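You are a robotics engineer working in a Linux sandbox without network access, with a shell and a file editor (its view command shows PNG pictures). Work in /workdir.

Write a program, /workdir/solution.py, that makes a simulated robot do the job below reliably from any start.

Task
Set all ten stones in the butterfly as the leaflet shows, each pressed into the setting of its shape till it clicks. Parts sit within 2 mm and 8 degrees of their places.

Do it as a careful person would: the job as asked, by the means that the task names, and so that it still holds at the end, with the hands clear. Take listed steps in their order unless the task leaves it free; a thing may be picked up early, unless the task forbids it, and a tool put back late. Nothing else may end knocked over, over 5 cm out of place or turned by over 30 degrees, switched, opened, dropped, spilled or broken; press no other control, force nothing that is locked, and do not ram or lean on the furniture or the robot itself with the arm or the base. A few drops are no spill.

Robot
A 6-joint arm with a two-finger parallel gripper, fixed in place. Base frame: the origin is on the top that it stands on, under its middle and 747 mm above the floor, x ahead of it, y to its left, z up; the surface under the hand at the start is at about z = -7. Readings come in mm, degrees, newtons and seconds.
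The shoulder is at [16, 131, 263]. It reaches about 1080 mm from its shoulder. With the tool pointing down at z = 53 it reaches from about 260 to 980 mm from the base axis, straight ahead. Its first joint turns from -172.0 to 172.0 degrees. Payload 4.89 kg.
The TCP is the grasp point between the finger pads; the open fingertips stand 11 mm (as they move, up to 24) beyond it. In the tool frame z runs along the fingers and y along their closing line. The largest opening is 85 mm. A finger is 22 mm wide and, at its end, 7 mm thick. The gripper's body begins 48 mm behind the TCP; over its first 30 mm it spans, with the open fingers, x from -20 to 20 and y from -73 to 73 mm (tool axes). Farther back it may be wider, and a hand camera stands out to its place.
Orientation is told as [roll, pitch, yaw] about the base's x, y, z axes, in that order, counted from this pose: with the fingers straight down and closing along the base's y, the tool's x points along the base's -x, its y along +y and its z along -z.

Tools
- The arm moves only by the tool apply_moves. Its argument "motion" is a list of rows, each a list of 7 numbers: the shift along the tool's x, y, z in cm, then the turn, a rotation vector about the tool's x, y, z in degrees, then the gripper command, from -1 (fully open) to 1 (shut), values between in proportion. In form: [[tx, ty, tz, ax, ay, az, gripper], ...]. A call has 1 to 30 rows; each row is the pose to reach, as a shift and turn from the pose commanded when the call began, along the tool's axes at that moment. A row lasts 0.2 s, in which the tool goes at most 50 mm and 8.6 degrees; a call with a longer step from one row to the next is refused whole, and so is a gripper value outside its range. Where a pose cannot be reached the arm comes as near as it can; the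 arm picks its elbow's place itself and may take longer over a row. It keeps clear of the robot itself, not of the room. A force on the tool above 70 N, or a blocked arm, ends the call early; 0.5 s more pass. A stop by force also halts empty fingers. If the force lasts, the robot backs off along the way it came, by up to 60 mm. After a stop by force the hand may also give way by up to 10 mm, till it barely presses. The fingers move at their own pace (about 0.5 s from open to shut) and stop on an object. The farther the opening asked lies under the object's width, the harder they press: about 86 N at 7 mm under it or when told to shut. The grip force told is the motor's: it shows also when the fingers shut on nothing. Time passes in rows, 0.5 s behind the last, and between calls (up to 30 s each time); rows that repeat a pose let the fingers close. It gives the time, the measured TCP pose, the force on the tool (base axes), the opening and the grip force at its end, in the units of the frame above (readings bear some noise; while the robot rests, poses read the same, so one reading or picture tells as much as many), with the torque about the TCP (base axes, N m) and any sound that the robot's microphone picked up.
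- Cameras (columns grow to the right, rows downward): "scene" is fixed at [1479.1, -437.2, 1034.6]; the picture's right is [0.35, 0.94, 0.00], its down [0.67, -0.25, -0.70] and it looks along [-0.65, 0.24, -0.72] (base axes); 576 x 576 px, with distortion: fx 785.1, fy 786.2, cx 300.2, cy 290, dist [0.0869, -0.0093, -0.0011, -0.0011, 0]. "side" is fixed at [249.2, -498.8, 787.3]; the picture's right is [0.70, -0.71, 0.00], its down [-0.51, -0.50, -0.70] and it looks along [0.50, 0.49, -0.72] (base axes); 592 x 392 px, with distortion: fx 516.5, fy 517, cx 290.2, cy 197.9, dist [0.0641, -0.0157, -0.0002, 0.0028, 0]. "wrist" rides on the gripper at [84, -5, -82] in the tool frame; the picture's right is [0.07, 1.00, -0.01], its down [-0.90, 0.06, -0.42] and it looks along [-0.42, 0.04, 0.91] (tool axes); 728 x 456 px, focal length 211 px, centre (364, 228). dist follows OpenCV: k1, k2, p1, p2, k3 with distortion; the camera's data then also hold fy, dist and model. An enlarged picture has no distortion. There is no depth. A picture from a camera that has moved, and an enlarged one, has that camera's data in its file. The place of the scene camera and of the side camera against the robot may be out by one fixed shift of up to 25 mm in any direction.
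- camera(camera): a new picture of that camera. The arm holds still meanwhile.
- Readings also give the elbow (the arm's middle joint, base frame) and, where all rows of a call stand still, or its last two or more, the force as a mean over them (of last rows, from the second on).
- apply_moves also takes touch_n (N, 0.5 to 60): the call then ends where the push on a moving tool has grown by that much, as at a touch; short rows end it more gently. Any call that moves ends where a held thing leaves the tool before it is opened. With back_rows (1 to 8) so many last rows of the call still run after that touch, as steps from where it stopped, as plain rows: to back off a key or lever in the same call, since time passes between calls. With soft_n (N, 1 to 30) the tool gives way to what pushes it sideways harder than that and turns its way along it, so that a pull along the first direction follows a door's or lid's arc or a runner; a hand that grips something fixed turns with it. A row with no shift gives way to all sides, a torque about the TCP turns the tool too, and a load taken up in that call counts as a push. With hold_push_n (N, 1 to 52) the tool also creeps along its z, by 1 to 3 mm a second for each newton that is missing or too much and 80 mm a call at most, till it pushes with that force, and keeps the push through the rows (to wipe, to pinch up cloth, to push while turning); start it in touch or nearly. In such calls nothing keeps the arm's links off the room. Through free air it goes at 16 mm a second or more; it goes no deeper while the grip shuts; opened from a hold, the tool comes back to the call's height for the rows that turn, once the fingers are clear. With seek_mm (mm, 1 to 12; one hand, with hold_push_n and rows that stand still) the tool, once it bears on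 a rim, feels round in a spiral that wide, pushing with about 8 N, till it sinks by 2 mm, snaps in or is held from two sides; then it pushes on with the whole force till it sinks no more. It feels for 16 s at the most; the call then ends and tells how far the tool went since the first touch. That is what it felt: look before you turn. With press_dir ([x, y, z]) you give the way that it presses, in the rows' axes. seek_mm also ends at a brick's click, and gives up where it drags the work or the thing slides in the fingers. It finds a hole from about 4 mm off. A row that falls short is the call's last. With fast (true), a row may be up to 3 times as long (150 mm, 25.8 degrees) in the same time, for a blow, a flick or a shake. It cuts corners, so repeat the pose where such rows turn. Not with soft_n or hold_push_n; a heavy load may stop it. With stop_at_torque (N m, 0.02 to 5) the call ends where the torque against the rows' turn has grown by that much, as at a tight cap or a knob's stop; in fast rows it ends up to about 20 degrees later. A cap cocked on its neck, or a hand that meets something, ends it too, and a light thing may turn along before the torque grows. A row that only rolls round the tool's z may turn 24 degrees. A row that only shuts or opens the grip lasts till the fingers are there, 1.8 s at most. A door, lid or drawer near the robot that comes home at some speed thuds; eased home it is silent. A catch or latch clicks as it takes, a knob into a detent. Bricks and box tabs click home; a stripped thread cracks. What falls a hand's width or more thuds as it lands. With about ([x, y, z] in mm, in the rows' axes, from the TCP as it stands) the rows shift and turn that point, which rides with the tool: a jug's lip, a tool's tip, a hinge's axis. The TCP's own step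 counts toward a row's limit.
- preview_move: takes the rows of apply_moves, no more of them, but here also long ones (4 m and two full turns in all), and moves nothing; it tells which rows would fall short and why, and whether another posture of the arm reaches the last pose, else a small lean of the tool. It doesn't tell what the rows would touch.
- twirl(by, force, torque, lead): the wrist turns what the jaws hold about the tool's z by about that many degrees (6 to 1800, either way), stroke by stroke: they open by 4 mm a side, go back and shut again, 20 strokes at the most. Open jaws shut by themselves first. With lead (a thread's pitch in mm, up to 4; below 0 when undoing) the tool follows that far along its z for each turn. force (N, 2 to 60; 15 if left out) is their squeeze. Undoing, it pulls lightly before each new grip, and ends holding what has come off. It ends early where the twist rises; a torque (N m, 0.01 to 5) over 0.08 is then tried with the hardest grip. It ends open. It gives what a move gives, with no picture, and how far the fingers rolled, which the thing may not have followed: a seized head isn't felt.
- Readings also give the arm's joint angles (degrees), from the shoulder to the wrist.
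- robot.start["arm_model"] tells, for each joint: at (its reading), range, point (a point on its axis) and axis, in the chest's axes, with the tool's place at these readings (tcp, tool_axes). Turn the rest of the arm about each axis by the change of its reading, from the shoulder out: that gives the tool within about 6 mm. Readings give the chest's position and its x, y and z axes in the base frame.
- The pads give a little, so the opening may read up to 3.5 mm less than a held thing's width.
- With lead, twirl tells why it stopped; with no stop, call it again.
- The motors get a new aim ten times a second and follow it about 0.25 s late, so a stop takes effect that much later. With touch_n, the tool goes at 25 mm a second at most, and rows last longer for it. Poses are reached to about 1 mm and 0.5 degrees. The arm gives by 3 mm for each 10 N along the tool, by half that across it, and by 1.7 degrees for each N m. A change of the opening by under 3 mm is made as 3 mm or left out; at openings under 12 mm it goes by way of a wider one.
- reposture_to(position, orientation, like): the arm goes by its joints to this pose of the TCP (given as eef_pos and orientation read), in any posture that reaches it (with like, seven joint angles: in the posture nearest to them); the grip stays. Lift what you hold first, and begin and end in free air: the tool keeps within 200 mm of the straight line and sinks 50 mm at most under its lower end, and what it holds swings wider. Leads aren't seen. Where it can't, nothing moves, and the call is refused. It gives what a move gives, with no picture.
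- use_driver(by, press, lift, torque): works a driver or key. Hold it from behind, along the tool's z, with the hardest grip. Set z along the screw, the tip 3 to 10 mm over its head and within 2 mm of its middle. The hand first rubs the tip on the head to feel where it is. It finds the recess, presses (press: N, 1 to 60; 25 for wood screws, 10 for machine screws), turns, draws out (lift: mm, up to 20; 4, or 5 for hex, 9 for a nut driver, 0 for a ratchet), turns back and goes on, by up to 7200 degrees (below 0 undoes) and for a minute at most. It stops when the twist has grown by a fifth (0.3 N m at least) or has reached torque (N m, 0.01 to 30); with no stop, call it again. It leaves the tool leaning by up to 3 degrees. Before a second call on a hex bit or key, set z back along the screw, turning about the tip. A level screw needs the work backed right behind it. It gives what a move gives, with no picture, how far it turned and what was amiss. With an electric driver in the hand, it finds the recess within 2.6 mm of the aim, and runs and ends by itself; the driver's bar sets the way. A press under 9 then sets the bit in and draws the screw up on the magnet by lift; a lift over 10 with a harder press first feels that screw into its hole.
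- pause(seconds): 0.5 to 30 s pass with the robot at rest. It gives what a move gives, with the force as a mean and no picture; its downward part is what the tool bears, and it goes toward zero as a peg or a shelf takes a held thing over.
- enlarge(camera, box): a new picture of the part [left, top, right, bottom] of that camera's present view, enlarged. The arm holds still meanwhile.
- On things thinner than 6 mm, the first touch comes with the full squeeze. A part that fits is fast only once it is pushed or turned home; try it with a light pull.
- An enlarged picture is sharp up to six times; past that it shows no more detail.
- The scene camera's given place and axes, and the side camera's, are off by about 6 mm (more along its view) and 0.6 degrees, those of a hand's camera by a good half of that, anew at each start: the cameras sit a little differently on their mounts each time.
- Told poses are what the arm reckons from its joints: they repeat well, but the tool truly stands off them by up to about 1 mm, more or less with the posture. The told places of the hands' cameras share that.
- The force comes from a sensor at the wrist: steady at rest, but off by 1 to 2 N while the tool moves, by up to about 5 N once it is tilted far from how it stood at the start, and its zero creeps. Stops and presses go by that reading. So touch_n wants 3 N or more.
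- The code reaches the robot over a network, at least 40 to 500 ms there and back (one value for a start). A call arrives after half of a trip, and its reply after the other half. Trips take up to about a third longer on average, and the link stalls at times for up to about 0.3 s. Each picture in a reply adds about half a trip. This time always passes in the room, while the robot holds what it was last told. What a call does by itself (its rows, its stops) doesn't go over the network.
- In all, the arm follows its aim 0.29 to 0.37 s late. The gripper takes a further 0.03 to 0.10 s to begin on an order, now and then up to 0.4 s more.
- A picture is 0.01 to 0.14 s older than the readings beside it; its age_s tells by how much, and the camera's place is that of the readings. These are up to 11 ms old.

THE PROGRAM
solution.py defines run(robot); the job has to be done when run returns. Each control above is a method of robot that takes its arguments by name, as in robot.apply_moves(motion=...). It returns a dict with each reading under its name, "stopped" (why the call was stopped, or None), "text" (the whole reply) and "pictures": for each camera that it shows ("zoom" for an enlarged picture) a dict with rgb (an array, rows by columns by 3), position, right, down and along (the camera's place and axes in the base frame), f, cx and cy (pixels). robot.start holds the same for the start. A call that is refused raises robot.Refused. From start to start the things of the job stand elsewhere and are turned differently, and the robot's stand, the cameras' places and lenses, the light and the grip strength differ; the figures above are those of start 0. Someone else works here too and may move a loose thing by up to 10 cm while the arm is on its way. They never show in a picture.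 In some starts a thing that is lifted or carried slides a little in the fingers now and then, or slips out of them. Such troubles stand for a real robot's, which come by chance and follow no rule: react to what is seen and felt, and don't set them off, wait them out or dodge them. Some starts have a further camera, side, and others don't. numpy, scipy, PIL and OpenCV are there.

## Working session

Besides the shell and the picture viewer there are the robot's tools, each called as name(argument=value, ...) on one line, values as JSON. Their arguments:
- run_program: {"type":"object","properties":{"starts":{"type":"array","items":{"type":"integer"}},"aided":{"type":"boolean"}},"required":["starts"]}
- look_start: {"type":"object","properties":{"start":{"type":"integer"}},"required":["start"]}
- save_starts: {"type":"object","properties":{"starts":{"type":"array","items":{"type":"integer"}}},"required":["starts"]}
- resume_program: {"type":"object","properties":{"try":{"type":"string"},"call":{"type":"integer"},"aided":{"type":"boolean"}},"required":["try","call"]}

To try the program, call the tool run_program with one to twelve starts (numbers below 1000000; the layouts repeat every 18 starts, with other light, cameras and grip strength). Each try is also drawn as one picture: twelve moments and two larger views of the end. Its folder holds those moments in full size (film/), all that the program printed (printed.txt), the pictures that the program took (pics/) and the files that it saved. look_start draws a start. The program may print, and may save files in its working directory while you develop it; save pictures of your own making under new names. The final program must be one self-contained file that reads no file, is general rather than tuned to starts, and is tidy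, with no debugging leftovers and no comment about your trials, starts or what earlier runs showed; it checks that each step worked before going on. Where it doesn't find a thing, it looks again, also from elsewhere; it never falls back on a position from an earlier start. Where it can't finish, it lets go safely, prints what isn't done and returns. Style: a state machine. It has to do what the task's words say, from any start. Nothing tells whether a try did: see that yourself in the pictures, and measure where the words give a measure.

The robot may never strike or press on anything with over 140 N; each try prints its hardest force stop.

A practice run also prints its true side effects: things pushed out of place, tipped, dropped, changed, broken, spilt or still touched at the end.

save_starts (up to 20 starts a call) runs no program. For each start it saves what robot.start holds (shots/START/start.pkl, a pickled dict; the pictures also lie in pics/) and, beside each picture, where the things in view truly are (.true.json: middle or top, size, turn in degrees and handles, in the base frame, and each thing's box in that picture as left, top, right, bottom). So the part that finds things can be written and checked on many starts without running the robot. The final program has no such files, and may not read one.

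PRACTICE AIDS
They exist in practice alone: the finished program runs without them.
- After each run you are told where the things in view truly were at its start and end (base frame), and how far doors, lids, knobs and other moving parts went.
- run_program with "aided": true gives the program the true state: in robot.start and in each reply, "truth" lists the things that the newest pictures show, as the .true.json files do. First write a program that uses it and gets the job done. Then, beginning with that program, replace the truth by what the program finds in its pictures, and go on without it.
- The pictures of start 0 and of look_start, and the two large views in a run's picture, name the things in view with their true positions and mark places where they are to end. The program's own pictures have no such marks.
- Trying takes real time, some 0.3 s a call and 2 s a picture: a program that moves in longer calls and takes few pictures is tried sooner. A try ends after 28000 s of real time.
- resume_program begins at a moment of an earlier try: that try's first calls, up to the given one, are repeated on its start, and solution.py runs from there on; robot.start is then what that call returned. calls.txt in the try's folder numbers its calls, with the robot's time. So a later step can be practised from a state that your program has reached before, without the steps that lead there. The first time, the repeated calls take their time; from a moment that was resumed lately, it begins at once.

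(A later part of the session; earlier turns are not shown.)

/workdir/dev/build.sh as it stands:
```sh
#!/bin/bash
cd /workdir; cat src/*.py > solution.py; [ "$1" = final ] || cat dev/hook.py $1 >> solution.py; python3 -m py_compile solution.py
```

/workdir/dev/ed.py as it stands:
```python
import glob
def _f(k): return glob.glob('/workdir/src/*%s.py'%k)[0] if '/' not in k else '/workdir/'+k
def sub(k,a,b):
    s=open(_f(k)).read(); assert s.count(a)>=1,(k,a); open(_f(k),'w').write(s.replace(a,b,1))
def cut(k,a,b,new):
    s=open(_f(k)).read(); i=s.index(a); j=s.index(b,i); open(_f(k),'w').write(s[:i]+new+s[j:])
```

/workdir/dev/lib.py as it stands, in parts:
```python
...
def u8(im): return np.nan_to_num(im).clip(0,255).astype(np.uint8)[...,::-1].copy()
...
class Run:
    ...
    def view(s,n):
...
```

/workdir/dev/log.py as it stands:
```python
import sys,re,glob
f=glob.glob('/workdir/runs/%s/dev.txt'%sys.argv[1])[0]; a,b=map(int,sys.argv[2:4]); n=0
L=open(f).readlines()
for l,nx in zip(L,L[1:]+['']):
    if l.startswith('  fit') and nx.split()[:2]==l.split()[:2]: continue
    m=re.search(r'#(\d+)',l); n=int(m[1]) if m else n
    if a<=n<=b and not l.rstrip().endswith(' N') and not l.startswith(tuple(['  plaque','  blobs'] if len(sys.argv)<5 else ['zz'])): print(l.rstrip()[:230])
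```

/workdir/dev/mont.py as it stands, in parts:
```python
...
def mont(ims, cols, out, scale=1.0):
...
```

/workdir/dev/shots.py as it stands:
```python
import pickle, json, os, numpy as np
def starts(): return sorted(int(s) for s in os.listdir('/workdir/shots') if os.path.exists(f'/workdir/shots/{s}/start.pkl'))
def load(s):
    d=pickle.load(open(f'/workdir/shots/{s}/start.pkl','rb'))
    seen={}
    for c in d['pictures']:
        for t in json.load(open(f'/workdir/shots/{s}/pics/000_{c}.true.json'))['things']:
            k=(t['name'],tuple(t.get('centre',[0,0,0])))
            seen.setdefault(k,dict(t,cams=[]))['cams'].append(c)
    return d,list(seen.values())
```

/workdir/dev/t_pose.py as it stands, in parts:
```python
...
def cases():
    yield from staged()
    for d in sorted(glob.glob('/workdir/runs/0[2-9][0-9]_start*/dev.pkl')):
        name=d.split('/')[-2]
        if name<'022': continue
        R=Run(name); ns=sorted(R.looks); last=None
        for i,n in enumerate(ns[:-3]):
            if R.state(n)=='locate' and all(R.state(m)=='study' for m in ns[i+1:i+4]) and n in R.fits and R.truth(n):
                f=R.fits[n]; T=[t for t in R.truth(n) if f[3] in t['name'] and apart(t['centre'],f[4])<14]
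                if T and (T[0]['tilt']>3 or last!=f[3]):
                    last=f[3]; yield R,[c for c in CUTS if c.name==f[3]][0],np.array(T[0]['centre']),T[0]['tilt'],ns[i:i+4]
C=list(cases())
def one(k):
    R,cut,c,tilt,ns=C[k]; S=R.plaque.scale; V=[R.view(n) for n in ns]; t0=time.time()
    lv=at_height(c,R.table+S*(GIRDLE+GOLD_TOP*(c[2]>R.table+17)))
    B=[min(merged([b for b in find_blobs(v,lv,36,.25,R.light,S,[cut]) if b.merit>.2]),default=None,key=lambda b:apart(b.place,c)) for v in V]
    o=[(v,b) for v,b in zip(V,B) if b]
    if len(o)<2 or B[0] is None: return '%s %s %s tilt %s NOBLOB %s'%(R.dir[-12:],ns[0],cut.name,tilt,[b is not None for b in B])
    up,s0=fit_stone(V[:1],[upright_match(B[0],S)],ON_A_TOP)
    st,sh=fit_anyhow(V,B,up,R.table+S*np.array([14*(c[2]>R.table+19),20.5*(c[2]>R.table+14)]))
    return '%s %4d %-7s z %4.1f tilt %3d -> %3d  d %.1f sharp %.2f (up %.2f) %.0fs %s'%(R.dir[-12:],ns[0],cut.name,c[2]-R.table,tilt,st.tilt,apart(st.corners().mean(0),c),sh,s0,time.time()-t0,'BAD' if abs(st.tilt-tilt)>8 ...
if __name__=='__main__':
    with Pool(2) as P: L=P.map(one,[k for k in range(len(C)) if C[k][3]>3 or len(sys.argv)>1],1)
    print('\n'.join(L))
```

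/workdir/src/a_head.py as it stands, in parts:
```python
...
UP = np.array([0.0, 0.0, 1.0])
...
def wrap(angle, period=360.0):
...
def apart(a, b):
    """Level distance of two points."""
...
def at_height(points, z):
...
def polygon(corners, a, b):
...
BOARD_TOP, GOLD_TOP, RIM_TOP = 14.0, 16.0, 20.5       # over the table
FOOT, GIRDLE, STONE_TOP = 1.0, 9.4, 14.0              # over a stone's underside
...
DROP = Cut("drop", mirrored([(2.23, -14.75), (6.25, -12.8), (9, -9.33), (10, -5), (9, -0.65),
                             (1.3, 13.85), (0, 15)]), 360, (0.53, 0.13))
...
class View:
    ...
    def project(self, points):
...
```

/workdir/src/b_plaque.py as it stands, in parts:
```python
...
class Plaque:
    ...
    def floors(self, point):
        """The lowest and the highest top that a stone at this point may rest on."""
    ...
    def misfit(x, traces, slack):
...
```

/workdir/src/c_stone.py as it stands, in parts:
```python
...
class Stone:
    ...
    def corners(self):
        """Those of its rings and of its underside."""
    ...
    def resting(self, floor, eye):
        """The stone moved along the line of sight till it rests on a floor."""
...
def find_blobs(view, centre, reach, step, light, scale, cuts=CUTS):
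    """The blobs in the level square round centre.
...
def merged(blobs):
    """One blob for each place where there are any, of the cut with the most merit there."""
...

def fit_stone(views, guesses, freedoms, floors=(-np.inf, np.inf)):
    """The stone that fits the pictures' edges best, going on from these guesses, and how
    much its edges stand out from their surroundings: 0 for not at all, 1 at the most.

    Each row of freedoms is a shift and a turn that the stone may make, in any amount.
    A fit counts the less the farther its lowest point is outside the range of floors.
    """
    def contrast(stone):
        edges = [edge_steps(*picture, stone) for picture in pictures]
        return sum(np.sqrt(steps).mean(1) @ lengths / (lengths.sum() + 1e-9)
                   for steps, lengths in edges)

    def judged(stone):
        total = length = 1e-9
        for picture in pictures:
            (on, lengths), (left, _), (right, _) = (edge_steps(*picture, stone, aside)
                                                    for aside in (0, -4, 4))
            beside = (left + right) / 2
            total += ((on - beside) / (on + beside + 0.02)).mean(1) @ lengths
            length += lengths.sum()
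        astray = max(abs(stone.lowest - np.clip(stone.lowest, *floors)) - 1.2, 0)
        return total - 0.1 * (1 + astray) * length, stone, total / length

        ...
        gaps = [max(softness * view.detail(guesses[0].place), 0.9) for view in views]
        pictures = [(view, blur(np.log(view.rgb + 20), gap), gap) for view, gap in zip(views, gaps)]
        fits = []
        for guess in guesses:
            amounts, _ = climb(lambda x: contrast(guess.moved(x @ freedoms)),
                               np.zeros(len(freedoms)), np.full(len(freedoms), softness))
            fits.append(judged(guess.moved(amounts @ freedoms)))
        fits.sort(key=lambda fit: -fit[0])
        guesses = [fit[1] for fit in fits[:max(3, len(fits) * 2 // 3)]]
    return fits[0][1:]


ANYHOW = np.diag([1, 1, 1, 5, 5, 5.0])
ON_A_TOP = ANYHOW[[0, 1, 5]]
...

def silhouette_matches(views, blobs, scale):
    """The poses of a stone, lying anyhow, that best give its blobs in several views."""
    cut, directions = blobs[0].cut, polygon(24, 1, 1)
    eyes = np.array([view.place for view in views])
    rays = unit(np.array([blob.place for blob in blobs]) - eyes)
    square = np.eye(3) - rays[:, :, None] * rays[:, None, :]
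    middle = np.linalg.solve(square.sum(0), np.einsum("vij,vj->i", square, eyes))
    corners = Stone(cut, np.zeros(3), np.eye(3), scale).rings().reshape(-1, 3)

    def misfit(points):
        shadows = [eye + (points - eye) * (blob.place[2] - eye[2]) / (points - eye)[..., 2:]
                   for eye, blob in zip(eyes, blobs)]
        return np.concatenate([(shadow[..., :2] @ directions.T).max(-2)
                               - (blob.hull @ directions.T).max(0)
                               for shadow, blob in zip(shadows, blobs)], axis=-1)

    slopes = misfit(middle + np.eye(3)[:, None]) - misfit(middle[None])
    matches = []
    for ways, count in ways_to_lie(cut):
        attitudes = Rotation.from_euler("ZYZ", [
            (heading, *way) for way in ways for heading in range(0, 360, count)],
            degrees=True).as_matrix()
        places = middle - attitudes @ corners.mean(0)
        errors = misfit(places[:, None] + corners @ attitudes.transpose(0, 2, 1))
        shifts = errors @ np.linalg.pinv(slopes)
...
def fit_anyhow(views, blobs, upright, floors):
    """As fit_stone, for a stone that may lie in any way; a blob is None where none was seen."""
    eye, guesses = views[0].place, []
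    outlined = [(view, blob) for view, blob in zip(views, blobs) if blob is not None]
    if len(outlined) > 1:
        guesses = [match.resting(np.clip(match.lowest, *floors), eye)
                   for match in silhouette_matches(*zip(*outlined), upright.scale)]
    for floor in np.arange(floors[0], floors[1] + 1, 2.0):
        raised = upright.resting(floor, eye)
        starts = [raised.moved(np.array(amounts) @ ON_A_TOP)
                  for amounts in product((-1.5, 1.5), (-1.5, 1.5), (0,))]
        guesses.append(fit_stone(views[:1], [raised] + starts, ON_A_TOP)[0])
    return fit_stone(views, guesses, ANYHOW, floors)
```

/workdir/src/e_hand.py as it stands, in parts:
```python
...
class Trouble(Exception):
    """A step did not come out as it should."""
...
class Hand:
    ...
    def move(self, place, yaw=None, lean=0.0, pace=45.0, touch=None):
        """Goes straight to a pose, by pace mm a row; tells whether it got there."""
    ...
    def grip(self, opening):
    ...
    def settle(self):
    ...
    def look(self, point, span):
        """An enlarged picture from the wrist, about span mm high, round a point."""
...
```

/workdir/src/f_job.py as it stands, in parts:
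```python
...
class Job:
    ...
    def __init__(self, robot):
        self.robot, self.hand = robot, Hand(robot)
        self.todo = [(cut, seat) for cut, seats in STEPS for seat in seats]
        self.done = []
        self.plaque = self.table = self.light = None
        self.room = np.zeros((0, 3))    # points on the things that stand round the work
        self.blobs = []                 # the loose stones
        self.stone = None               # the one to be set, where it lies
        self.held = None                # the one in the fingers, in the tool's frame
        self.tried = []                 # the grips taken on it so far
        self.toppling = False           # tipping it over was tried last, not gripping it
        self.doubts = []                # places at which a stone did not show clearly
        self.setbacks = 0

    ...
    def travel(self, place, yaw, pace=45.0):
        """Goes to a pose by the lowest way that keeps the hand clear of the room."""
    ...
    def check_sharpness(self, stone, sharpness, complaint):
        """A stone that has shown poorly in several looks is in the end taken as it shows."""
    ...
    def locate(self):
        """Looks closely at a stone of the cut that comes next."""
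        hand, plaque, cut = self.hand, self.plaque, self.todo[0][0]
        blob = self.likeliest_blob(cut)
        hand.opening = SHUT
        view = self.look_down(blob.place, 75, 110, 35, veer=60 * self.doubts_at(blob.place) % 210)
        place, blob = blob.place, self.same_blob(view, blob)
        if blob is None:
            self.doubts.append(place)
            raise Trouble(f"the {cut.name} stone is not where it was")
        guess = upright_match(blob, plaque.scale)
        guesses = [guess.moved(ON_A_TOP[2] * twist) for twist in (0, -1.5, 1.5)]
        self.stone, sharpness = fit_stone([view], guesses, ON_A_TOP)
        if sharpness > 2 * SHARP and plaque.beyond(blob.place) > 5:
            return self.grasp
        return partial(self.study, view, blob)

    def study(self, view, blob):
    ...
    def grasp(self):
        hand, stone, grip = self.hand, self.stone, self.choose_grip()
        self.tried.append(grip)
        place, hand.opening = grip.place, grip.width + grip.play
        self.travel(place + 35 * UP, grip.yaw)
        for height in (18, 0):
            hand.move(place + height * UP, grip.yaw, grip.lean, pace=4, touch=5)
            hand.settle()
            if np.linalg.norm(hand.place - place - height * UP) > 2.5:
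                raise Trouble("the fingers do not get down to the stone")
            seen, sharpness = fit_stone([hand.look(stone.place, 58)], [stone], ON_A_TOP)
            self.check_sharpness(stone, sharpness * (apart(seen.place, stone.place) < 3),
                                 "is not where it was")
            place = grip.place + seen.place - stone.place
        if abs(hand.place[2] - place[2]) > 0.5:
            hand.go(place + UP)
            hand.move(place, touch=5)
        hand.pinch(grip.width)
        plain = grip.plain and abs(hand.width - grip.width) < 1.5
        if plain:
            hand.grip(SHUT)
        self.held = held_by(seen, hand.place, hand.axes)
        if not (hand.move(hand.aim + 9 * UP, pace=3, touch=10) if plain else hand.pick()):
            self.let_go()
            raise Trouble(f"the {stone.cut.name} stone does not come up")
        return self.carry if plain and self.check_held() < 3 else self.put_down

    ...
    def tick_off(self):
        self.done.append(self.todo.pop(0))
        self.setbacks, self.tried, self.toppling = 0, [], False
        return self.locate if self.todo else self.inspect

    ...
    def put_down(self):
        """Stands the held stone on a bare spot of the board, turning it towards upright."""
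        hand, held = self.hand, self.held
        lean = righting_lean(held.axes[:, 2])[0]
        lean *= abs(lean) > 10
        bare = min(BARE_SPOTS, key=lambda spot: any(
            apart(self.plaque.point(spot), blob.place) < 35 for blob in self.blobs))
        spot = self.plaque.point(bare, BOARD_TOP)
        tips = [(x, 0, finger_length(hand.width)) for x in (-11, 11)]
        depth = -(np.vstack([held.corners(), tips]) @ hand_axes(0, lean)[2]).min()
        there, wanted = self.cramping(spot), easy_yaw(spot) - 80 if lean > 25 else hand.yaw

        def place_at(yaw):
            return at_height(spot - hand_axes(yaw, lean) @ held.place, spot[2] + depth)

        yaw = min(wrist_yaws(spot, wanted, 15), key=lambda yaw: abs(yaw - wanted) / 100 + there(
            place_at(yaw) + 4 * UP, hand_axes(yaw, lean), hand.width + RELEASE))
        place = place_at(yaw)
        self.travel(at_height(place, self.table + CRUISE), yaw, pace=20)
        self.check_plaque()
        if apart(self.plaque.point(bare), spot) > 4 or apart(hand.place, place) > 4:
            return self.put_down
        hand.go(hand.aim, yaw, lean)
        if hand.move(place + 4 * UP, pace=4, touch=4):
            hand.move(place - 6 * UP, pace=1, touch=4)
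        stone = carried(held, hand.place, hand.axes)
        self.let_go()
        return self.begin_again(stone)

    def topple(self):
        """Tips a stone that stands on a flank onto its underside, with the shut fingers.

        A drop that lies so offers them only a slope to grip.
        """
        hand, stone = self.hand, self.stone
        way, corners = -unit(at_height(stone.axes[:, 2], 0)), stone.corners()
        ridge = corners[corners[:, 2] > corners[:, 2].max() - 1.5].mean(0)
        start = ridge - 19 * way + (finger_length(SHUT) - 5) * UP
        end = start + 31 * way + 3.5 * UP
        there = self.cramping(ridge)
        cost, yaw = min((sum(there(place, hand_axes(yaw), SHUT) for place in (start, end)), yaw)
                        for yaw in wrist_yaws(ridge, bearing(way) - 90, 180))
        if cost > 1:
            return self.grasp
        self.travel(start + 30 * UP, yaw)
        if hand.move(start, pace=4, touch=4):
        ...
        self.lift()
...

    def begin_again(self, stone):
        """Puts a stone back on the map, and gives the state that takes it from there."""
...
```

```bash
cd /workdir && sed -n 40,66p runs/032_start114/dev.txt | cut -c1-170; python3 dev/log.py 032_start113 1430 1990 | grep -v "SURVEY\|RECOVER\|LOCATE\|STUDY\|GRASP\|grip 0.0" | cut -c1-150
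```

```text
  grip 0.0 0.0 F 65.9 [-0.1, -0.6, 0.3] clear 45 swing 79
  plaque #162 [669.6, 75.1, 14.0] yaw 13.8 S 1.084 share 1.00 TRUE [670.0, 75.0, 8.0] 14.0 tilt 0
SURVEY #162 t=265 real=221 long [677.7, 45.5, 81.2] -87.2 0.0
  blobs [('hexagon', [563.0, -61.0], 17.7), ('long', [674.0, 93.0], 17.6), ('oval', [452.0, 136.0], 16.6), ('drop', [844.0, -86.0], 16.1), ('oval', [430.0, -10.0], 15.5),
LOCATE #222 t=347 real=283 long [802.6, -5.6, 349.5] -91.8 0.0
  fit #225 [675.7, 93.6, 23.9] yaw 140.3 tilt 0.0 sharp 0.32 d [0.4, 1.0, -0.0] 0.3 TRUE [675.0, 93.0, 25.0] 138.0 tilt 12
STUDY #225 t=353 real=287 long [676.4, 51.4, 106.8] -91.7 0.0
  fit #234 [675.3, 93.8, 27.6] yaw 138.0 tilt 11.6 sharp 0.54 d [-2.0, 3.6, -3.6] 90.0 TRUE [675.0, 93.0, 25.0] 138.0 tilt 12
GRASP #234 t=363 real=305 long [677.5, 76.2, 106.6] -91.7 0.0
  choose [674.7, 93.1, 43.6] yaw -132 lean 0 width 16.4 play 9.0 plain 0 cost 0.73
  fit #238 [674.9, 94.0, 27.6] yaw 138.7 tilt 11.6 sharp 0.50 d [-0.1, -0.4, 0.0] 0.7 TRUE [675.0, 93.0, 25.0] 138.0 tilt 12
  fit #241 [674.9, 93.8, 27.6] yaw 138.8 tilt 11.6 sharp 0.47 d [-0.3, -0.3, 0.0] 0.9 TRUE [675.0, 93.0, 25.0] 138.0 tilt 12
  grip 14.9 16.3 F 7.4 [-0.2, -0.5, 0.6] clear 45 swing 128
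  grip 11.7 16.3 F 45.5 [-0.2, -0.7, 0.9] clear 45 swing 128
  pick True 16.3 44.9 [674.5, 92.8, 59.5]
PUT_DOWN #251 t=397 real=324 long [674.5, 92.8, 59.5] -132.2 16.3
  plaque #254 [669.9, 75.5, 14.0] yaw 13.8 S 1.084 share 0.99 TRUE [670.0, 75.0, 8.0] 14.0 tilt 0
    #257 {'touch_n': 4} [683.0, 5.3, 37.9] [0.2, -0.5, 1.4] 16.3 stopped in row 8: the force on the tool passed its limit at 70 N (the readings are from after the stop); 
  grip 22.3 21.6 F 0.1 [0.0, -0.6, 0.5] clear 18 swing 117
LOCATE #260 t=411 real=333 long [683.1, 5.7, 60.6] -132.1 22.1
  fit #263 [686.0, 9.3, 23.9] yaw 137.8 tilt 0.0 sharp 0.42 d [0.1, 0.0, -0.0] -0.2 TRUE [686.0, 9.0, 19.0] 138.0 tilt 0
STUDY #263 t=413 real=335 long [660.4, -25.6, 106.5] -132.2 0.0
  fit #272 [685.7, 8.8, 22.3] yaw 137.5 tilt 0.5 sharp 0.49 d [0.4, -3.9, -2.3] 89.5 TRUE [686.0, 9.0, 19.0] 138.0 tilt 0
GRASP #272 t=425 real=357 long [677.5, -6.1, 106.5] -132.2 0.0
  choose [685.7, 8.8, 41.9] yaw -133 lean 0 width 16.4 play 9.0 plain 1 cost 0.04
  fit #276 [685.7, 9.3, 22.3] yaw 137.8 tilt 0.0 sharp 0.64 d [0.3, -0.2, -0.0] 0.4 TRUE [686.0, 9.0, 19.0] 138.0 tilt 0
  fit #279 [685.7, 9.1, 22.3] yaw 137.7 tilt 0.0 sharp 0.68 d [0.2, -0.2, -0.0] 0.3 TRUE [686.0, 9.0, 19.0] 138.0 tilt 0
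  fit #1436 [668.6, -42.6, 23.3] yaw 31.0 tilt 0.0 sharp 0.28 d [0.1, -0.0, 0.0] -1.0 TRUE [670.0, -24.0, 73.0] -37.0 tilt 66
  fit #1445 [668.8, -42.1, 18.3] yaw 121.1 tilt 179.4 sharp 0.61 d [3.3, 0.1, 6.5] -46.9 TRUE [670.0, -24.0, 73.0] -37.0 tilt 66
  choose [662.6, -38.6, 43.9] yaw -29 lean -25 width 17.8 play 4.5 plain 0 cost 10.83
  fit #1449 [671.3, -42.9, 18.3] yaw 117.9 tilt 179.4 sharp 0.23 d [-2.4, 0.5, 1.1] -3.2 TRUE [670.0, -24.0, 73.0] -37.0 tilt 66
    #1450 {'touch_n': 5} [664.1, -39.2, 46.0] [0.4, -0.3, 0.2] 22.0 stopped in row 5: the force on the tool changed by as much as was asked; the comma
  fit #1452 [671.3, -43.0, 18.3] yaw 116.5 tilt 179.4 sharp 0.14 d [-2.4, 0.4, 1.1] -4.6 TRUE [669.0, -42.0, 21.0] 31.0 tilt 180
  !! grasp Trouble('the square stone is not where it was')
  fit #1520 [954.4, 148.8, 7.4] yaw 41.9 tilt 0.0 sharp 0.63 d [-0.0, 0.0, 0.0] -0.1 TRUE [954.0, 148.0, 5.0] 132.0 tilt 0
  choose [954.4, 148.8, 27.5] yaw -93 lean 0 width 14.4 play 9.0 plain 1 cost 0.02
  fit #1524 [954.5, 148.6, 7.4] yaw 42.3 tilt 0.0 sharp 0.54 d [-0.2, 0.1, -0.0] 0.4 TRUE [954.0, 148.0, 5.0] 132.0 tilt 0
  fit #1527 [954.4, 148.7, 7.4] yaw 41.9 tilt 0.0 sharp 0.72 d [-0.1, 0.0, -0.0] 0.0 TRUE [954.0, 148.0, 5.0] 132.0 tilt 0
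  grip 12.9 14.4 F 15.3 [0.2, -0.3, 0.3] clear 45 swing 94
  fit #1531 [954.0, 148.6, 16.4] yaw 42.0 tilt 0.0 sharp 0.54 d [0.2, -0.7, 0.2] 0.1 TRUE [954.0, 149.0, 15.0] 132.0 tilt 0
CARRY #1531 t=1977 real=1889 square [954.1, 149.3, 36.5] -93.1 14.4
ALIGN #1535 t=1984 real=1896 square [762.0, 6.1, 61.8] 31.8 14.4
  fit #1536 [762.5, 7.1, 41.9] yaw 167.1 tilt 0.4 sharp 0.49 d [-0.2, 0.6, -0.1] 0.2 TRUE [763.0, 7.0, 40.0] -103.0 tilt 0
  fit #1540 [762.4, 7.2, 30.3] yaw 166.9 tilt 0.4 sharp 0.46 d [-0.0, -0.4, -0.0] -0.2 TRUE [762.0, 7.0, 28.0] -103.0 tilt 0
  fit #1544 [762.1, 8.0, 30.3] yaw 167.2 tilt 0.4 sharp 0.48 d [-0.2, 0.1, -0.2] 0.2 TRUE [762.0, 8.0, 28.0] -103.0 tilt 0
PRESS #1544 t=1989 real=1903 square [761.2, 7.1, 50.0] 31.8 14.4
    #1545 {'hold_push_n': 5.0} [761.4, 7.1, 44.3] [-1.6, 0.0, 5.1] 14.4
    #1546 {'hold_push_n': 13} [761.0, 7.0, 43.2] [-4.5, 0.6, 11.8] 14.4 heard: snap
    #1547 {'hold_push_n': 1} [761.0, 7.0, 43.2] [0.1, -0.1, 0.5] 14.4
  grip 20.4 20.0 F 0.0 [0.3, -0.2, 0.4] clear 25 swing -42
  fit #1552 [668.6, -41.2, 23.3] yaw 31.1 tilt 0.0 sharp 0.28 d [-0.1, -0.0, -0.0] 1.1 TRUE [669.0, -42.0, 21.0] 31.0 tilt 180
  fit #1561 [668.6, -42.0, 18.4] yaw -59.1 tilt 179.3 sharp 0.54 d [3.1, 0.8, 6.6] -47.1 TRUE [669.0, -42.0, 21.0] 31.0 tilt 180
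  choose [662.5, -38.5, 44.0] yaw -29 lean -25 width 17.8 play 4.5 plain 0 cost 10.83
  fit #1565 [671.4, -42.7, 18.4] yaw -58.2 tilt 179.3 sharp 0.29 d [-2.6, 0.7, 1.2] 0.9 TRUE [669.0, -42.0, 21.0] 31.0 tilt 180
    #1566 {'touch_n': 5} [664.7, -39.2, 46.2] [0.3, -0.5, 0.3] 22.0 stopped in row 5: the force on the tool changed by as much as was asked; the comma
  fit #1568 [671.8, -43.8, 18.4] yaw -45.8 tilt 179.3 sharp 0.03 d [-3.3, -0.1, 1.5] 13.3 TRUE [669.0, -42.0, 21.0] 31.0 tilt 180
  !! grasp Trouble('the square stone is not where it was')
  fit #1636 [669.7, -41.6, 23.3] yaw 31.1 tilt 0.0 sharp 0.12 d [-0.2, 0.2, 0.0] 1.1 TRUE [669.0, -42.0, 21.0] 31.0 tilt 180
  fit #1645 [668.7, -41.9, 18.1] yaw -59.2 tilt 179.0 sharp 0.52 d [-2.9, -1.5, 6.6] -137.2 TRUE [669.0, -42.0, 21.0] 31.0 tilt 180
  choose [661.9, -40.1, 43.7] yaw -14 lean -25 width 14.5 play 9.0 plain 0 cost 7.46
  fit #1649 [671.6, -42.9, 18.1] yaw -59.8 tilt 179.0 sharp 0.10 d [-2.7, -0.3, 1.3] -0.6 TRUE [669.0, -42.0, 21.0] 31.0 tilt 180
  !! grasp Trouble('the square stone is not where it was')
  fit #1717 [668.7, -41.2, 23.3] yaw 31.2 tilt 0.0 sharp 0.24 d [-0.1, -0.0, -0.0] 1.2 TRUE [669.0, -42.0, 21.0] 31.0 tilt 180
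  fit #1726 [668.4, -41.9, 18.4] yaw -59.0 tilt 178.9 sharp 0.54 d [-3.6, 0.1, 6.3] 133.0 TRUE [669.0, -42.0, 21.0] 31.0 tilt 180
  choose [661.6, -40.2, 44.1] yaw -14 lean -25 width 14.5 play 9.0 plain 0 cost 7.46
  fit #1730 [671.3, -42.5, 18.4] yaw -59.3 tilt 178.9 sharp 0.19 d [-2.7, 0.1, 1.2] -0.4 TRUE [669.0, -42.0, 21.0] 31.0 tilt 180
    #1731 {'touch_n': 5} [664.1, -40.5, 47.0] [0.2, -0.5, 0.8] 23.9 stopped in row 5: the force on the tool changed by as much as was asked; the comma
  !! grasp Trouble('the fingers do not get down to the stone')
  fit #1800 [668.9, -41.4, 23.3] yaw 31.5 tilt 0.0 sharp 0.27 d [-0.1, -0.1, -0.0] -0.5 TRUE [669.0, -42.0, 21.0] 31.0 tilt 180
  fit #1809 [668.5, -41.9, 18.4] yaw -149.2 tilt 178.3 sharp 0.53 d [-3.5, 0.1, 6.5] 42.8 TRUE [669.0, -42.0, 21.0] 31.0 tilt 180
  choose [662.5, -38.5, 43.9] yaw -29 lean -25 width 17.7 play 4.5 plain 0 cost 10.82
  fit #1813 [671.0, -42.8, 18.4] yaw -150.6 tilt 178.3 sharp 0.14 d [-2.3, 0.4, 1.1] -1.4 TRUE [669.0, -42.0, 21.0] 31.0 tilt 180
    #1814 {'touch_n': 5} [664.7, -39.2, 46.1] [-0.1, -0.9, 0.0] 22.0 stopped in row 5: the force on the tool changed by as much as was asked; the comm
  fit #1816 [670.6, -43.7, 18.4] yaw -146.5 tilt 178.3 sharp 0.07 d [-2.5, -0.5, 1.1] 2.7 TRUE [669.0, -42.0, 21.0] 31.0 tilt 180
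  !! grasp Trouble('the square stone is not where it was')
  fit #1884 [669.4, -42.6, 23.3] yaw 31.1 tilt 0.0 sharp 0.19 d [0.1, -0.1, 0.0] -0.9 TRUE [669.0, -42.0, 21.0] 31.0 tilt 180
  fit #1893 [668.8, -41.9, 18.6] yaw 31.1 tilt 179.0 sharp 0.56 d [-2.4, -2.1, 6.5] -130.9 TRUE [669.0, -42.0, 21.0] 31.0 tilt 180
  choose [662.0, -40.2, 44.3] yaw -14 lean -25 width 14.5 play 9.0 plain 0 cost 7.46
  fit #1897 [670.8, -42.6, 18.6] yaw 30.6 tilt 179.0 sharp 0.19 d [-1.9, -0.2, 0.9] -0.4 TRUE [669.0, -42.0, 21.0] 31.0 tilt 180
    #1898 {'touch_n': 5} [663.5, -40.5, 46.7] [0.3, -0.7, -0.5] 23.9 stopped in row 5: the force on the tool changed by as much as was asked; the comm
  !! grasp Trouble('the fingers do not get down to the stone')
  fit #1967 [669.1, -42.6, 23.3] yaw 31.3 tilt 0.0 sharp 0.21 d [0.2, -0.0, 0.0] -0.7 TRUE [669.0, -42.0, 21.0] 31.0 tilt 180
  fit #1976 [668.9, -41.7, 18.6] yaw -148.9 tilt 179.3 sharp 0.57 d [2.9, 1.7, 6.0] 43.1 TRUE [669.0, -42.0, 21.0] 31.0 tilt 180
  choose [662.8, -38.4, 44.2] yaw -29 lean -25 width 17.7 play 4.5 plain 0 cost 10.82
  fit #1980 [670.7, -42.1, 18.6] yaw -147.6 tilt 179.3 sharp 0.33 d [-1.6, 0.5, 0.7] 1.3 TRUE [669.0, -42.0, 21.0] 31.0 tilt 180
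    #1981 {'touch_n': 5} [664.0, -38.8, 45.9] [0.3, -1.5, -0.2] 22.0 stopped in row 5: the force on the tool changed by as much as was asked; the comm
  fit #1983 [671.3, -42.7, 18.6] yaw -153.2 tilt 179.3 sharp 0.16 d [-2.3, 0.3, 1.1] -4.3 TRUE [669.0, -42.0, 21.0] 31.0 tilt 180
  grip 16.2 16.0 F 0.2 [-1.9, 0.2, 2.2] clear 45 swing 14
  grip 13.0 14.8 F 16.2 [-3.4, -2.2, 3.8] clear 45 swing 14
  grip 9.8 14.4 F 30.1 [-3.6, -1.8, 4.0] clear 45 swing 14
  pick True 14.4 29.3 [665.1, -39.6, 59.7]
```

```bash
cd /workdir && cat > /tmp/e1.py <<'EOF'
exec(open('/workdir/dev/ed.py').read())
sub('dev/t_pose.py',"np.array(T[0]['centre']),T[0]['tilt'],ns[i:i+4]","np.array(T[0]['centre']),(T[0]['tilt'],T[0]['yaw']),ns[i:i+4]")
sub('dev/t_pose.py',"t0=time.time()\n","t0=time.time(); tilt,yaw=tilt if isinstance(tilt,tuple) else (tilt,None)\n")
sub('dev/t_pose.py',"'BAD' if abs(st.tilt-tilt)>8 else '')","('BAD' if abs(st.tilt-tilt)>8 else '')+(' FLIP' if yaw is not None and cut.name=='drop' and abs(wrap(yaw-st.yaw))>20 else ''))")
sub('dev/t_pose.py',"if C[k][3]>3 or len(sys.argv)>1]","if np.ravel(C[k][3])[0]>3 or len(sys.argv)>1]")
EOF
python3 /tmp/e1.py; grep -n "DROP\b" src/*.py; (time timeout 560 python3 dev/t_pose.py) > /tmp/pose0.txt 2>&1; wc -l /tmp/pose0.txt; grep "BAD\|FLIP\|NOBLOB\|real" /tmp/pose0.txt
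```

```text
src/a_head.py:137:DROP = Cut("drop", mirrored([(2.23, -14.75), (6.25, -12.8), (9, -9.33), (10, -5), (9, -0.65),
src/a_head.py:141:CUTS = (LONG, HEXAGON, OVAL, DROP, ROUND, SQUARE)
src/a_head.py:148:    (DROP, [(-34, -28), (34, -28)]),
src/f_job.py:369:        if stone.cut is DROP and abs(stone.tilt - 90) < 15:
4 /tmp/pose0.txt
real	9m20.014s
```

```bash
cd /workdir && pkill -f t_pose.py; cat > /tmp/e2.py <<'EOF'
exec(open('/workdir/dev/ed.py').read())
cut('dev/t_pose.py',"if __name__","    print('\\n'.join(L))","""if __name__=='__main__':
    lo,hi=map(int,sys.argv[1:3]); K=[k for k in range(len(C)) if lo<=np.ravel(C[k][3])[0]<=hi and (len(sys.argv)<4 or C[k][1].name in sys.argv[3])]
    print(len(K),'cases',flush=True); L=[]
    with Pool(2) as P:
        for l in P.imap(one,K,1): print(l,flush=True)
""")
EOF
python3 /tmp/e2.py; export OMP_NUM_THREADS=1 OPENBLAS_NUM_THREADS=1; (time timeout 550 python3 dev/t_pose.py 60 120 drop,square,oval) > /tmp/pose0.txt 2>&1; head -1 /tmp/pose0.txt; wc -l /tmp/pose0.txt; grep "BAD\|FLIP\|NOBLOB\|real" /tmp/pose0.txt
```

```text
45 cases
51 /tmp/pose0.txt
s/022_start6  537 square  z  7.9 tilt  90 -> 156  d 1.2 sharp 0.27 (up 0.14) 9s BAD
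030_start112   66 drop    z 22.9 tilt  90 ->  91  d 4.0 sharp 0.23 (up 0.08) 13s  FLIP
032_start111 1078 drop    z 20.9 tilt  90 ->  90  d 3.5 sharp 0.28 (up 0.13) 13s  FLIP
032_start111 1134 drop    z 20.9 tilt  90 ->  89  d 3.7 sharp 0.28 (up 0.07) 13s  FLIP
032_start111 1172 drop    z 20.9 tilt  90 -> 105  d 3.1 sharp 0.18 (up 0.07) 13s BAD FLIP
032_start111 1265 drop    z 20.9 tilt  90 ->  82  d 1.4 sharp 0.23 (up 0.06) 13s  FLIP
032_start111 1361 drop    z 20.9 tilt  90 -> 139  d 3.9 sharp 0.15 (up 0.08) 15s BAD FLIP
032_start111 1459 drop    z 20.9 tilt  90 ->  94  d 3.6 sharp 0.17 (up 0.12) 15s  FLIP
032_start111 1555 drop    z 20.9 tilt  90 -> 102  d 2.6 sharp 0.18 (up 0.11) 15s BAD FLIP
032_start114 1486 square  z  7.6 tilt  90 -> 101  d 1.7 sharp 0.35 (up 0.11) 9s BAD
real	4m42.153s
```

```bash
cd /workdir && python3 dev/see.py 4 0.5 032_start111:1078,1081,1084,1087,1361,1364,1367,1370,1555,1558,1561,1564
```

```text
(no output)
```

View /tmp/m.png

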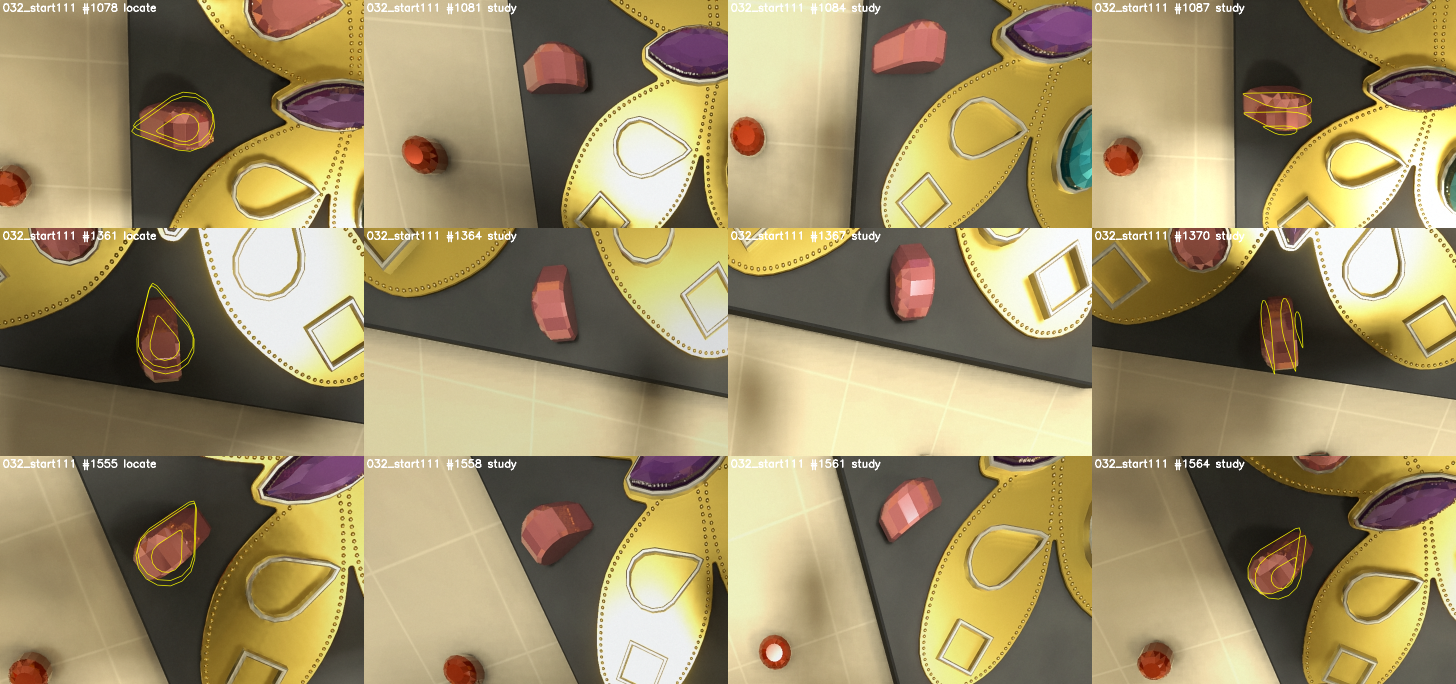

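```bash
cd /workdir && cat > /tmp/t1.py <<'EOF'
exec(open('/workdir/dev/lib.py').read())
R=Run('032_start111'); ims=[]; S=R.plaque.scale
for n0,c in ((1078,(-13,582,12)),(1361,(-17,587,12)),(1555,(-14,588,12))):
    ns=sorted(k for k in R.looks if k>=n0)[:4]; c=np.array(c,float); V=[R.view(n) for n in ns]
    lv=at_height(c,R.table+S*(GIRDLE+GOLD_TOP))
    B=[min(merged([b for b in find_blobs(v,lv,36,.25,R.light,S,[DROP]) if b.merit>.2]),default=None,key=lambda b:apart(b.place,c)) for v in V]
    for v,b in zip(V,B):
        im=u8(v.rgb)
        if b: cv2.polylines(im,[np.round(v.project(at_height(b.hull,lv[2]))*16).astype(np.int32)],True,(0,255,0),1,cv2.LINE_AA,4)
        u,w=v.project(c).astype(int); ims.append(cv2.copyMakeBorder(im,150,150,150,150,0)[w+30:w+270,u:u+300].copy())
    o=[(v,b) for v,b in zip(V,B) if b]
    M=silhouette_matches(*zip(*o),S)
    print(n0,[(round(m.yaw),round(m.tilt),round(m.lowest-R.table,1)) for m in M[:6]],14*S)
mont(ims,4,'/tmp/m.png',1)
EOF
python3 /tmp/t1.py; grep -n "def floors" -A12 src/b_plaque.py; sed -n 110,152p src/a_head.py
```

```text
1078 [(90, 90, np.float64(13.9)), (-90, 90, np.float64(13.9)), (-90, 90, np.float64(6.5)), (90, 90, np.float64(6.5)), (-78, 90, np.float64(7.0)), (-78, 90, np.float64(9.4))] 13.363276430822753
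1361 [(102, 90, np.float64(13.3)), (-78, 90, np.float64(4.6)), (-78, 90, np.float64(13.3)), (102, 90, np.float64(4.6)), (-66, 90, np.float64(5.9)), (114, 90, np.float64(6.1))] 13.363276430822753
1555 [(102, 90, np.float64(13.5)), (-78, 90, np.float64(13.5)), (-78, 90, np.float64(5.5)), (102, 90, np.float64(5.5)), (-66, 90, np.float64(6.5)), (-66, 90, np.float64(8.7))] 13.363276430822753
22:    def floors(self, point):
23-        """The lowest and the highest top that a stone at this point may rest on."""
24-        beyond = self.beyond(point)
25-        return self.table + self.scale * np.array([BOARD_TOP * (beyond < -8),
26-                                                   RIM_TOP * (beyond < 3)])
27-
28-    def relief(self):
29-        """Points on its board and on the rims of its settings."""
30-        board = np.dstack(np.meshgrid(*(np.linspace(-half, half, 50) for half in PLAQUE_HALF)))
31-        rims = [traced(cut.outline + 2 * unit(cut.outline) + seat)
32-                for cut, seats in STEPS for seat in seats]
33-        return np.vstack([self.point(board.reshape(-1, 2), BOARD_TOP),
34-                          self.point(np.vstack(rims), RIM_TOP - 2)])

@dataclass(frozen=True, eq=False)
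class Cut:
    """A kind of stone, in the axes that it has in its setting."""
    name: str
    outline: np.ndarray
    period: float           # the turn after which it looks the same
    tint: tuple             # log(red / green), log(blue / green) in white light

    @property
    def sides(self):
        """The directions in which its sides face."""
        return bearing((np.roll(self.outline, -1, axis=0) - self.outline).T) - 90

    @cached_property
    def width(self):
        return min(np.ptp(self.outline @ spin(side)[:2, 0]) for side in self.sides)

    def resembles(self, other):
        """Whether the two might be mixed up by their colours."""
        return np.dot(self.tint, other.tint) > 0.15


LONG = Cut("long", mirrored([(0.6, -20), (4.7, -13.3), (6.9, -6.7), (7.55, 0), (6.9, 6.7),
                             (4.7, 13.3), (0.6, 20)]), 180, (0.42, 0.57))
HEXAGON = Cut("hexagon", polygon(6, 9, 9), 60, (-0.47, -0.65))
OVAL = Cut("oval", polygon(16, 16, 11), 180, (-0.85, -0.1))
DROP = Cut("drop", mirrored([(2.23, -14.75), (6.25, -12.8), (9, -9.33), (10, -5), (9, -0.65),
                             (1.3, 13.85), (0, 15)]), 360, (0.53, 0.13))
ROUND = Cut("round", polygon(16, 8, 8), 22.5, (1.0, -0.25))
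SQUARE = Cut("square", polygon(4, 10.3, 10.3), 90, (-0.33, 0.43))
CUTS = (LONG, HEXAGON, OVAL, DROP, ROUND, SQUARE)

# The leaflet's steps: each cut, and the middles of its settings on the plaque.
STEPS = (
    (LONG, [(0, -8)]),
    (HEXAGON, [(0, 32)]),
    (OVAL, [(-41, 19), (41, 19)]),
    (DROP, [(-34, -28), (34, -28)]),
    (ROUND, [(-73, 47), (73, 47)]),
    (SQUARE, [(-65, -52), (65, -52)]),
)
```

View /tmp/m.png

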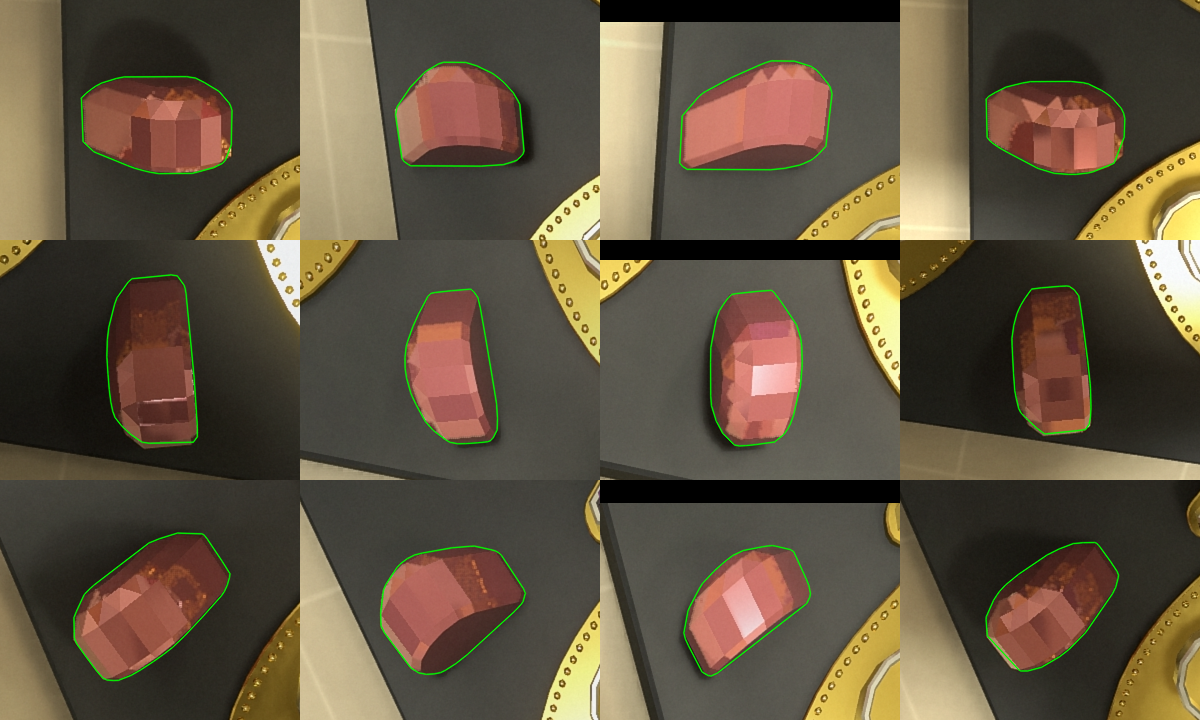

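```bash
cd /workdir && cp -r src /tmp/src_bak1 && cat > /tmp/e3.py <<'EOF'
exec(open('/workdir/dev/ed.py').read())
sub('stone','def fit_stone(views, guesses, freedoms, floors=(-np.inf, np.inf)):','def fit_stone(views, guesses, freedoms, doubt=lambda stone: 0):')
sub('stone',"    A fit counts the less the farther its lowest point is outside the range of floors.\n","    A fit counts the less, the more doubt there is about it on other grounds.\n")
sub('stone',"""        astray = max(abs(stone.lowest - np.clip(stone.lowest, *floors)) - 1.2, 0)
        return total - 0.1 * (1 + astray) * length, stone, total / length""","""        return total - 0.1 * (1 + doubt(stone)) * length, stone, total / length""")
sub('stone','''def silhouette_matches(views, blobs, scale):''','''def silhouette_misfit(views, blobs, points):
    """By how much these corners of a stone stand out beyond its blobs, all the way round."""
    directions, errors = polygon(24, 1, 1).T, []
    for view, blob in zip(views, blobs):
        rays = points - view.place
        shadow = view.place + rays * (blob.place[2] - view.place[2]) / rays[..., 2:]
        errors.append((shadow[..., :2] @ directions).max(-2) - (blob.hull @ directions).max(0))
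    return np.concatenate(errors, axis=-1)


def silhouette_matches(views, blobs, scale):''')
sub('stone',"    cut, directions = blobs[0].cut, polygon(24, 1, 1)\n","    cut, misfit = blobs[0].cut, partial(silhouette_misfit, views, blobs)\n")
cut('stone',"\n    def misfit(points):","    slopes = misfit(","")
cut('stone',"    eye, guesses = views[0].place, []\n","    for floor in np.arange","""    eye = views[0].place
    outlined = list(zip(*(pair for pair in zip(views, blobs) if pair[1] is not None)))

    def doubt(stone):
        astray = abs(stone.lowest - np.clip(stone.lowest, *floors))
        return max(astray - 1.2, 0) + 2.5 * silhouette_misfit(*outlined, stone.corners()).std()

    matches = silhouette_matches(*outlined, upright.scale) if len(outlined[0]) > 1 else []
    guesses = [match.resting(np.clip(match.lowest, *floors), eye) for match in matches]
""")
sub('stone',"return fit_stone(views, guesses, ANYHOW, floors)","return fit_stone(views, guesses, ANYHOW, doubt)")
# no topple
sub('job',"        self.toppling = False           # tipping it over was tried last, not gripping it\n","")
cut('job',"        if stone.cut is DROP and abs","        return self.grasp\n\n    def choose_grip","")
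sub('job',"self.setbacks, self.tried, self.toppling = 0, [], False","self.setbacks, self.tried = 0, []")
cut('job',"    def topple(self):","    def begin_again","")
sub('job',"""        return self.begin_again(stone)

    def begin_again(self, stone):
        \"\"\"Puts a stone back on the map, and gives the state that takes it from there.\"\"\"
""","")
cut('job',"        place, hand.opening = grip.place, grip.width + grip.play","        if abs(hand.place[2] - place[2]) > 0.5:","""        seen, place, hand.opening = stone, grip.place, grip.width + grip.play
        upright = stone.tilt < 30
        self.travel(place + 35 * UP, grip.yaw)
        for height in (18, 0):
            hand.move(place + height * UP, grip.yaw, grip.lean, pace=4, touch=5)
            hand.settle()
            if np.linalg.norm(hand.place - place - height * UP) > (2.5 if upright else 3.5):
                raise Trouble("the fingers do not get down to the stone")
            if upright:
                seen, sharpness = fit_stone([hand.look(stone.place, 58)], [stone], ON_A_TOP)
                self.check_sharpness(stone, sharpness * (apart(seen.place, stone.place) < 3),
                                     "is not where it was")
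                place = grip.place + seen.place - stone.place
""")
EOF
python3 /tmp/e3.py; dev/build.sh; grep -n "def study" -A26 src/f_job.py | tail -12; export OMP_NUM_THREADS=1 OPENBLAS_NUM_THREADS=1; (time timeout 550 python3 dev/t_pose.py 60 120 drop,square,oval) > /tmp/pose1.txt 2>&1; grep "BAD\|FLIP\|NOBLOB\|real\|Error" /tmp/pose1.txt
```

```text
361-        self.stone = stone if stone.tilt > 3.5 else replace(stone, axes=spin(stone.yaw))
362-        for step in self.todo:
363-            home = self.at_home(*step)
364-            if (home.cut is stone.cut and apart(home.place, stone.place) < 2 and stone.tilt < 8
365-                    and stone.place[2] - home.place[2] < SUNK):
366-                self.todo.sort(key=lambda other: other is not step)
367-                return self.press_top
368-        return self.grasp
369-
370-    def choose_grip(self):
371-        """The grip that holds best, has room here and at the setting, and has not failed."""
372-        hand, stone = self.hand, self.stone
s/022_start6  537 square  z  7.9 tilt  90 -> 156  d 1.2 sharp 0.27 (up 0.14) 9s BAD
032_start111 1134 drop    z 20.9 tilt  90 ->  89  d 3.7 sharp 0.28 (up 0.07) 15s  FLIP
032_start111 1172 drop    z 20.9 tilt  90 -> 105  d 3.1 sharp 0.18 (up 0.07) 15s BAD FLIP
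032_start114 1486 square  z  7.6 tilt  90 -> 173  d 0.3 sharp 0.39 (up 0.11) 10s BAD
032_start114 1600 square  z  7.6 tilt  90 -> 175  d 2.3 sharp 0.42 (up 0.11) 10s BAD
real	4m46.486s
```

```bash
cd /workdir && cat > dev/t_cands.py <<'EOF'
src=open('/workdir/dev/t_pose.py').read(); exec(src[:src.index("if __name__")])
s=open('/workdir/src/c_stone.py').read(); s=s[s.index('def fit_stone'):s.index('ANYHOW = ')]
s=s.replace("stone, total / length\n","stone, total / length, length\n").replace("fits[:max(3, len(fits) * 2 // 3)]]","fits]\n        if len(freedoms)==6: LAST.append([(f[1].tilt,f[1].yaw,f[1].corners().mean(0),f[2],f[3],doubt(f[1]),MIS(f[1])) for f in fits])").replace("fits[0][1:]","fits[0][1:3]")
exec(s); LAST=[]; _fa=fit_anyhow
def fit_anyhow(V,B,*a):
    global MIS
    o=list(zip(*[(v,b) for v,b in zip(V,B) if b])); MIS=lambda st: silhouette_misfit(*o,st.corners()); return _fa(V,B,*a)
def two(k):
    LAST.clear(); l=one(k); return l,C[k][1].name,C[k][2],C[k][3],list(LAST)
with Pool(2) as P: pickle.dump(P.map(two,range(len(C)),1),open('/workdir/dev/cands.pkl','wb'))
print(len(C))
EOF
export OMP_NUM_THREADS=1 OPENBLAS_NUM_THREADS=1; time python3 dev/t_cands.py
```

```text
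Still running in the background as job /tmp/bash_jobs.1000/578b8c392682 (pid 7495).
```

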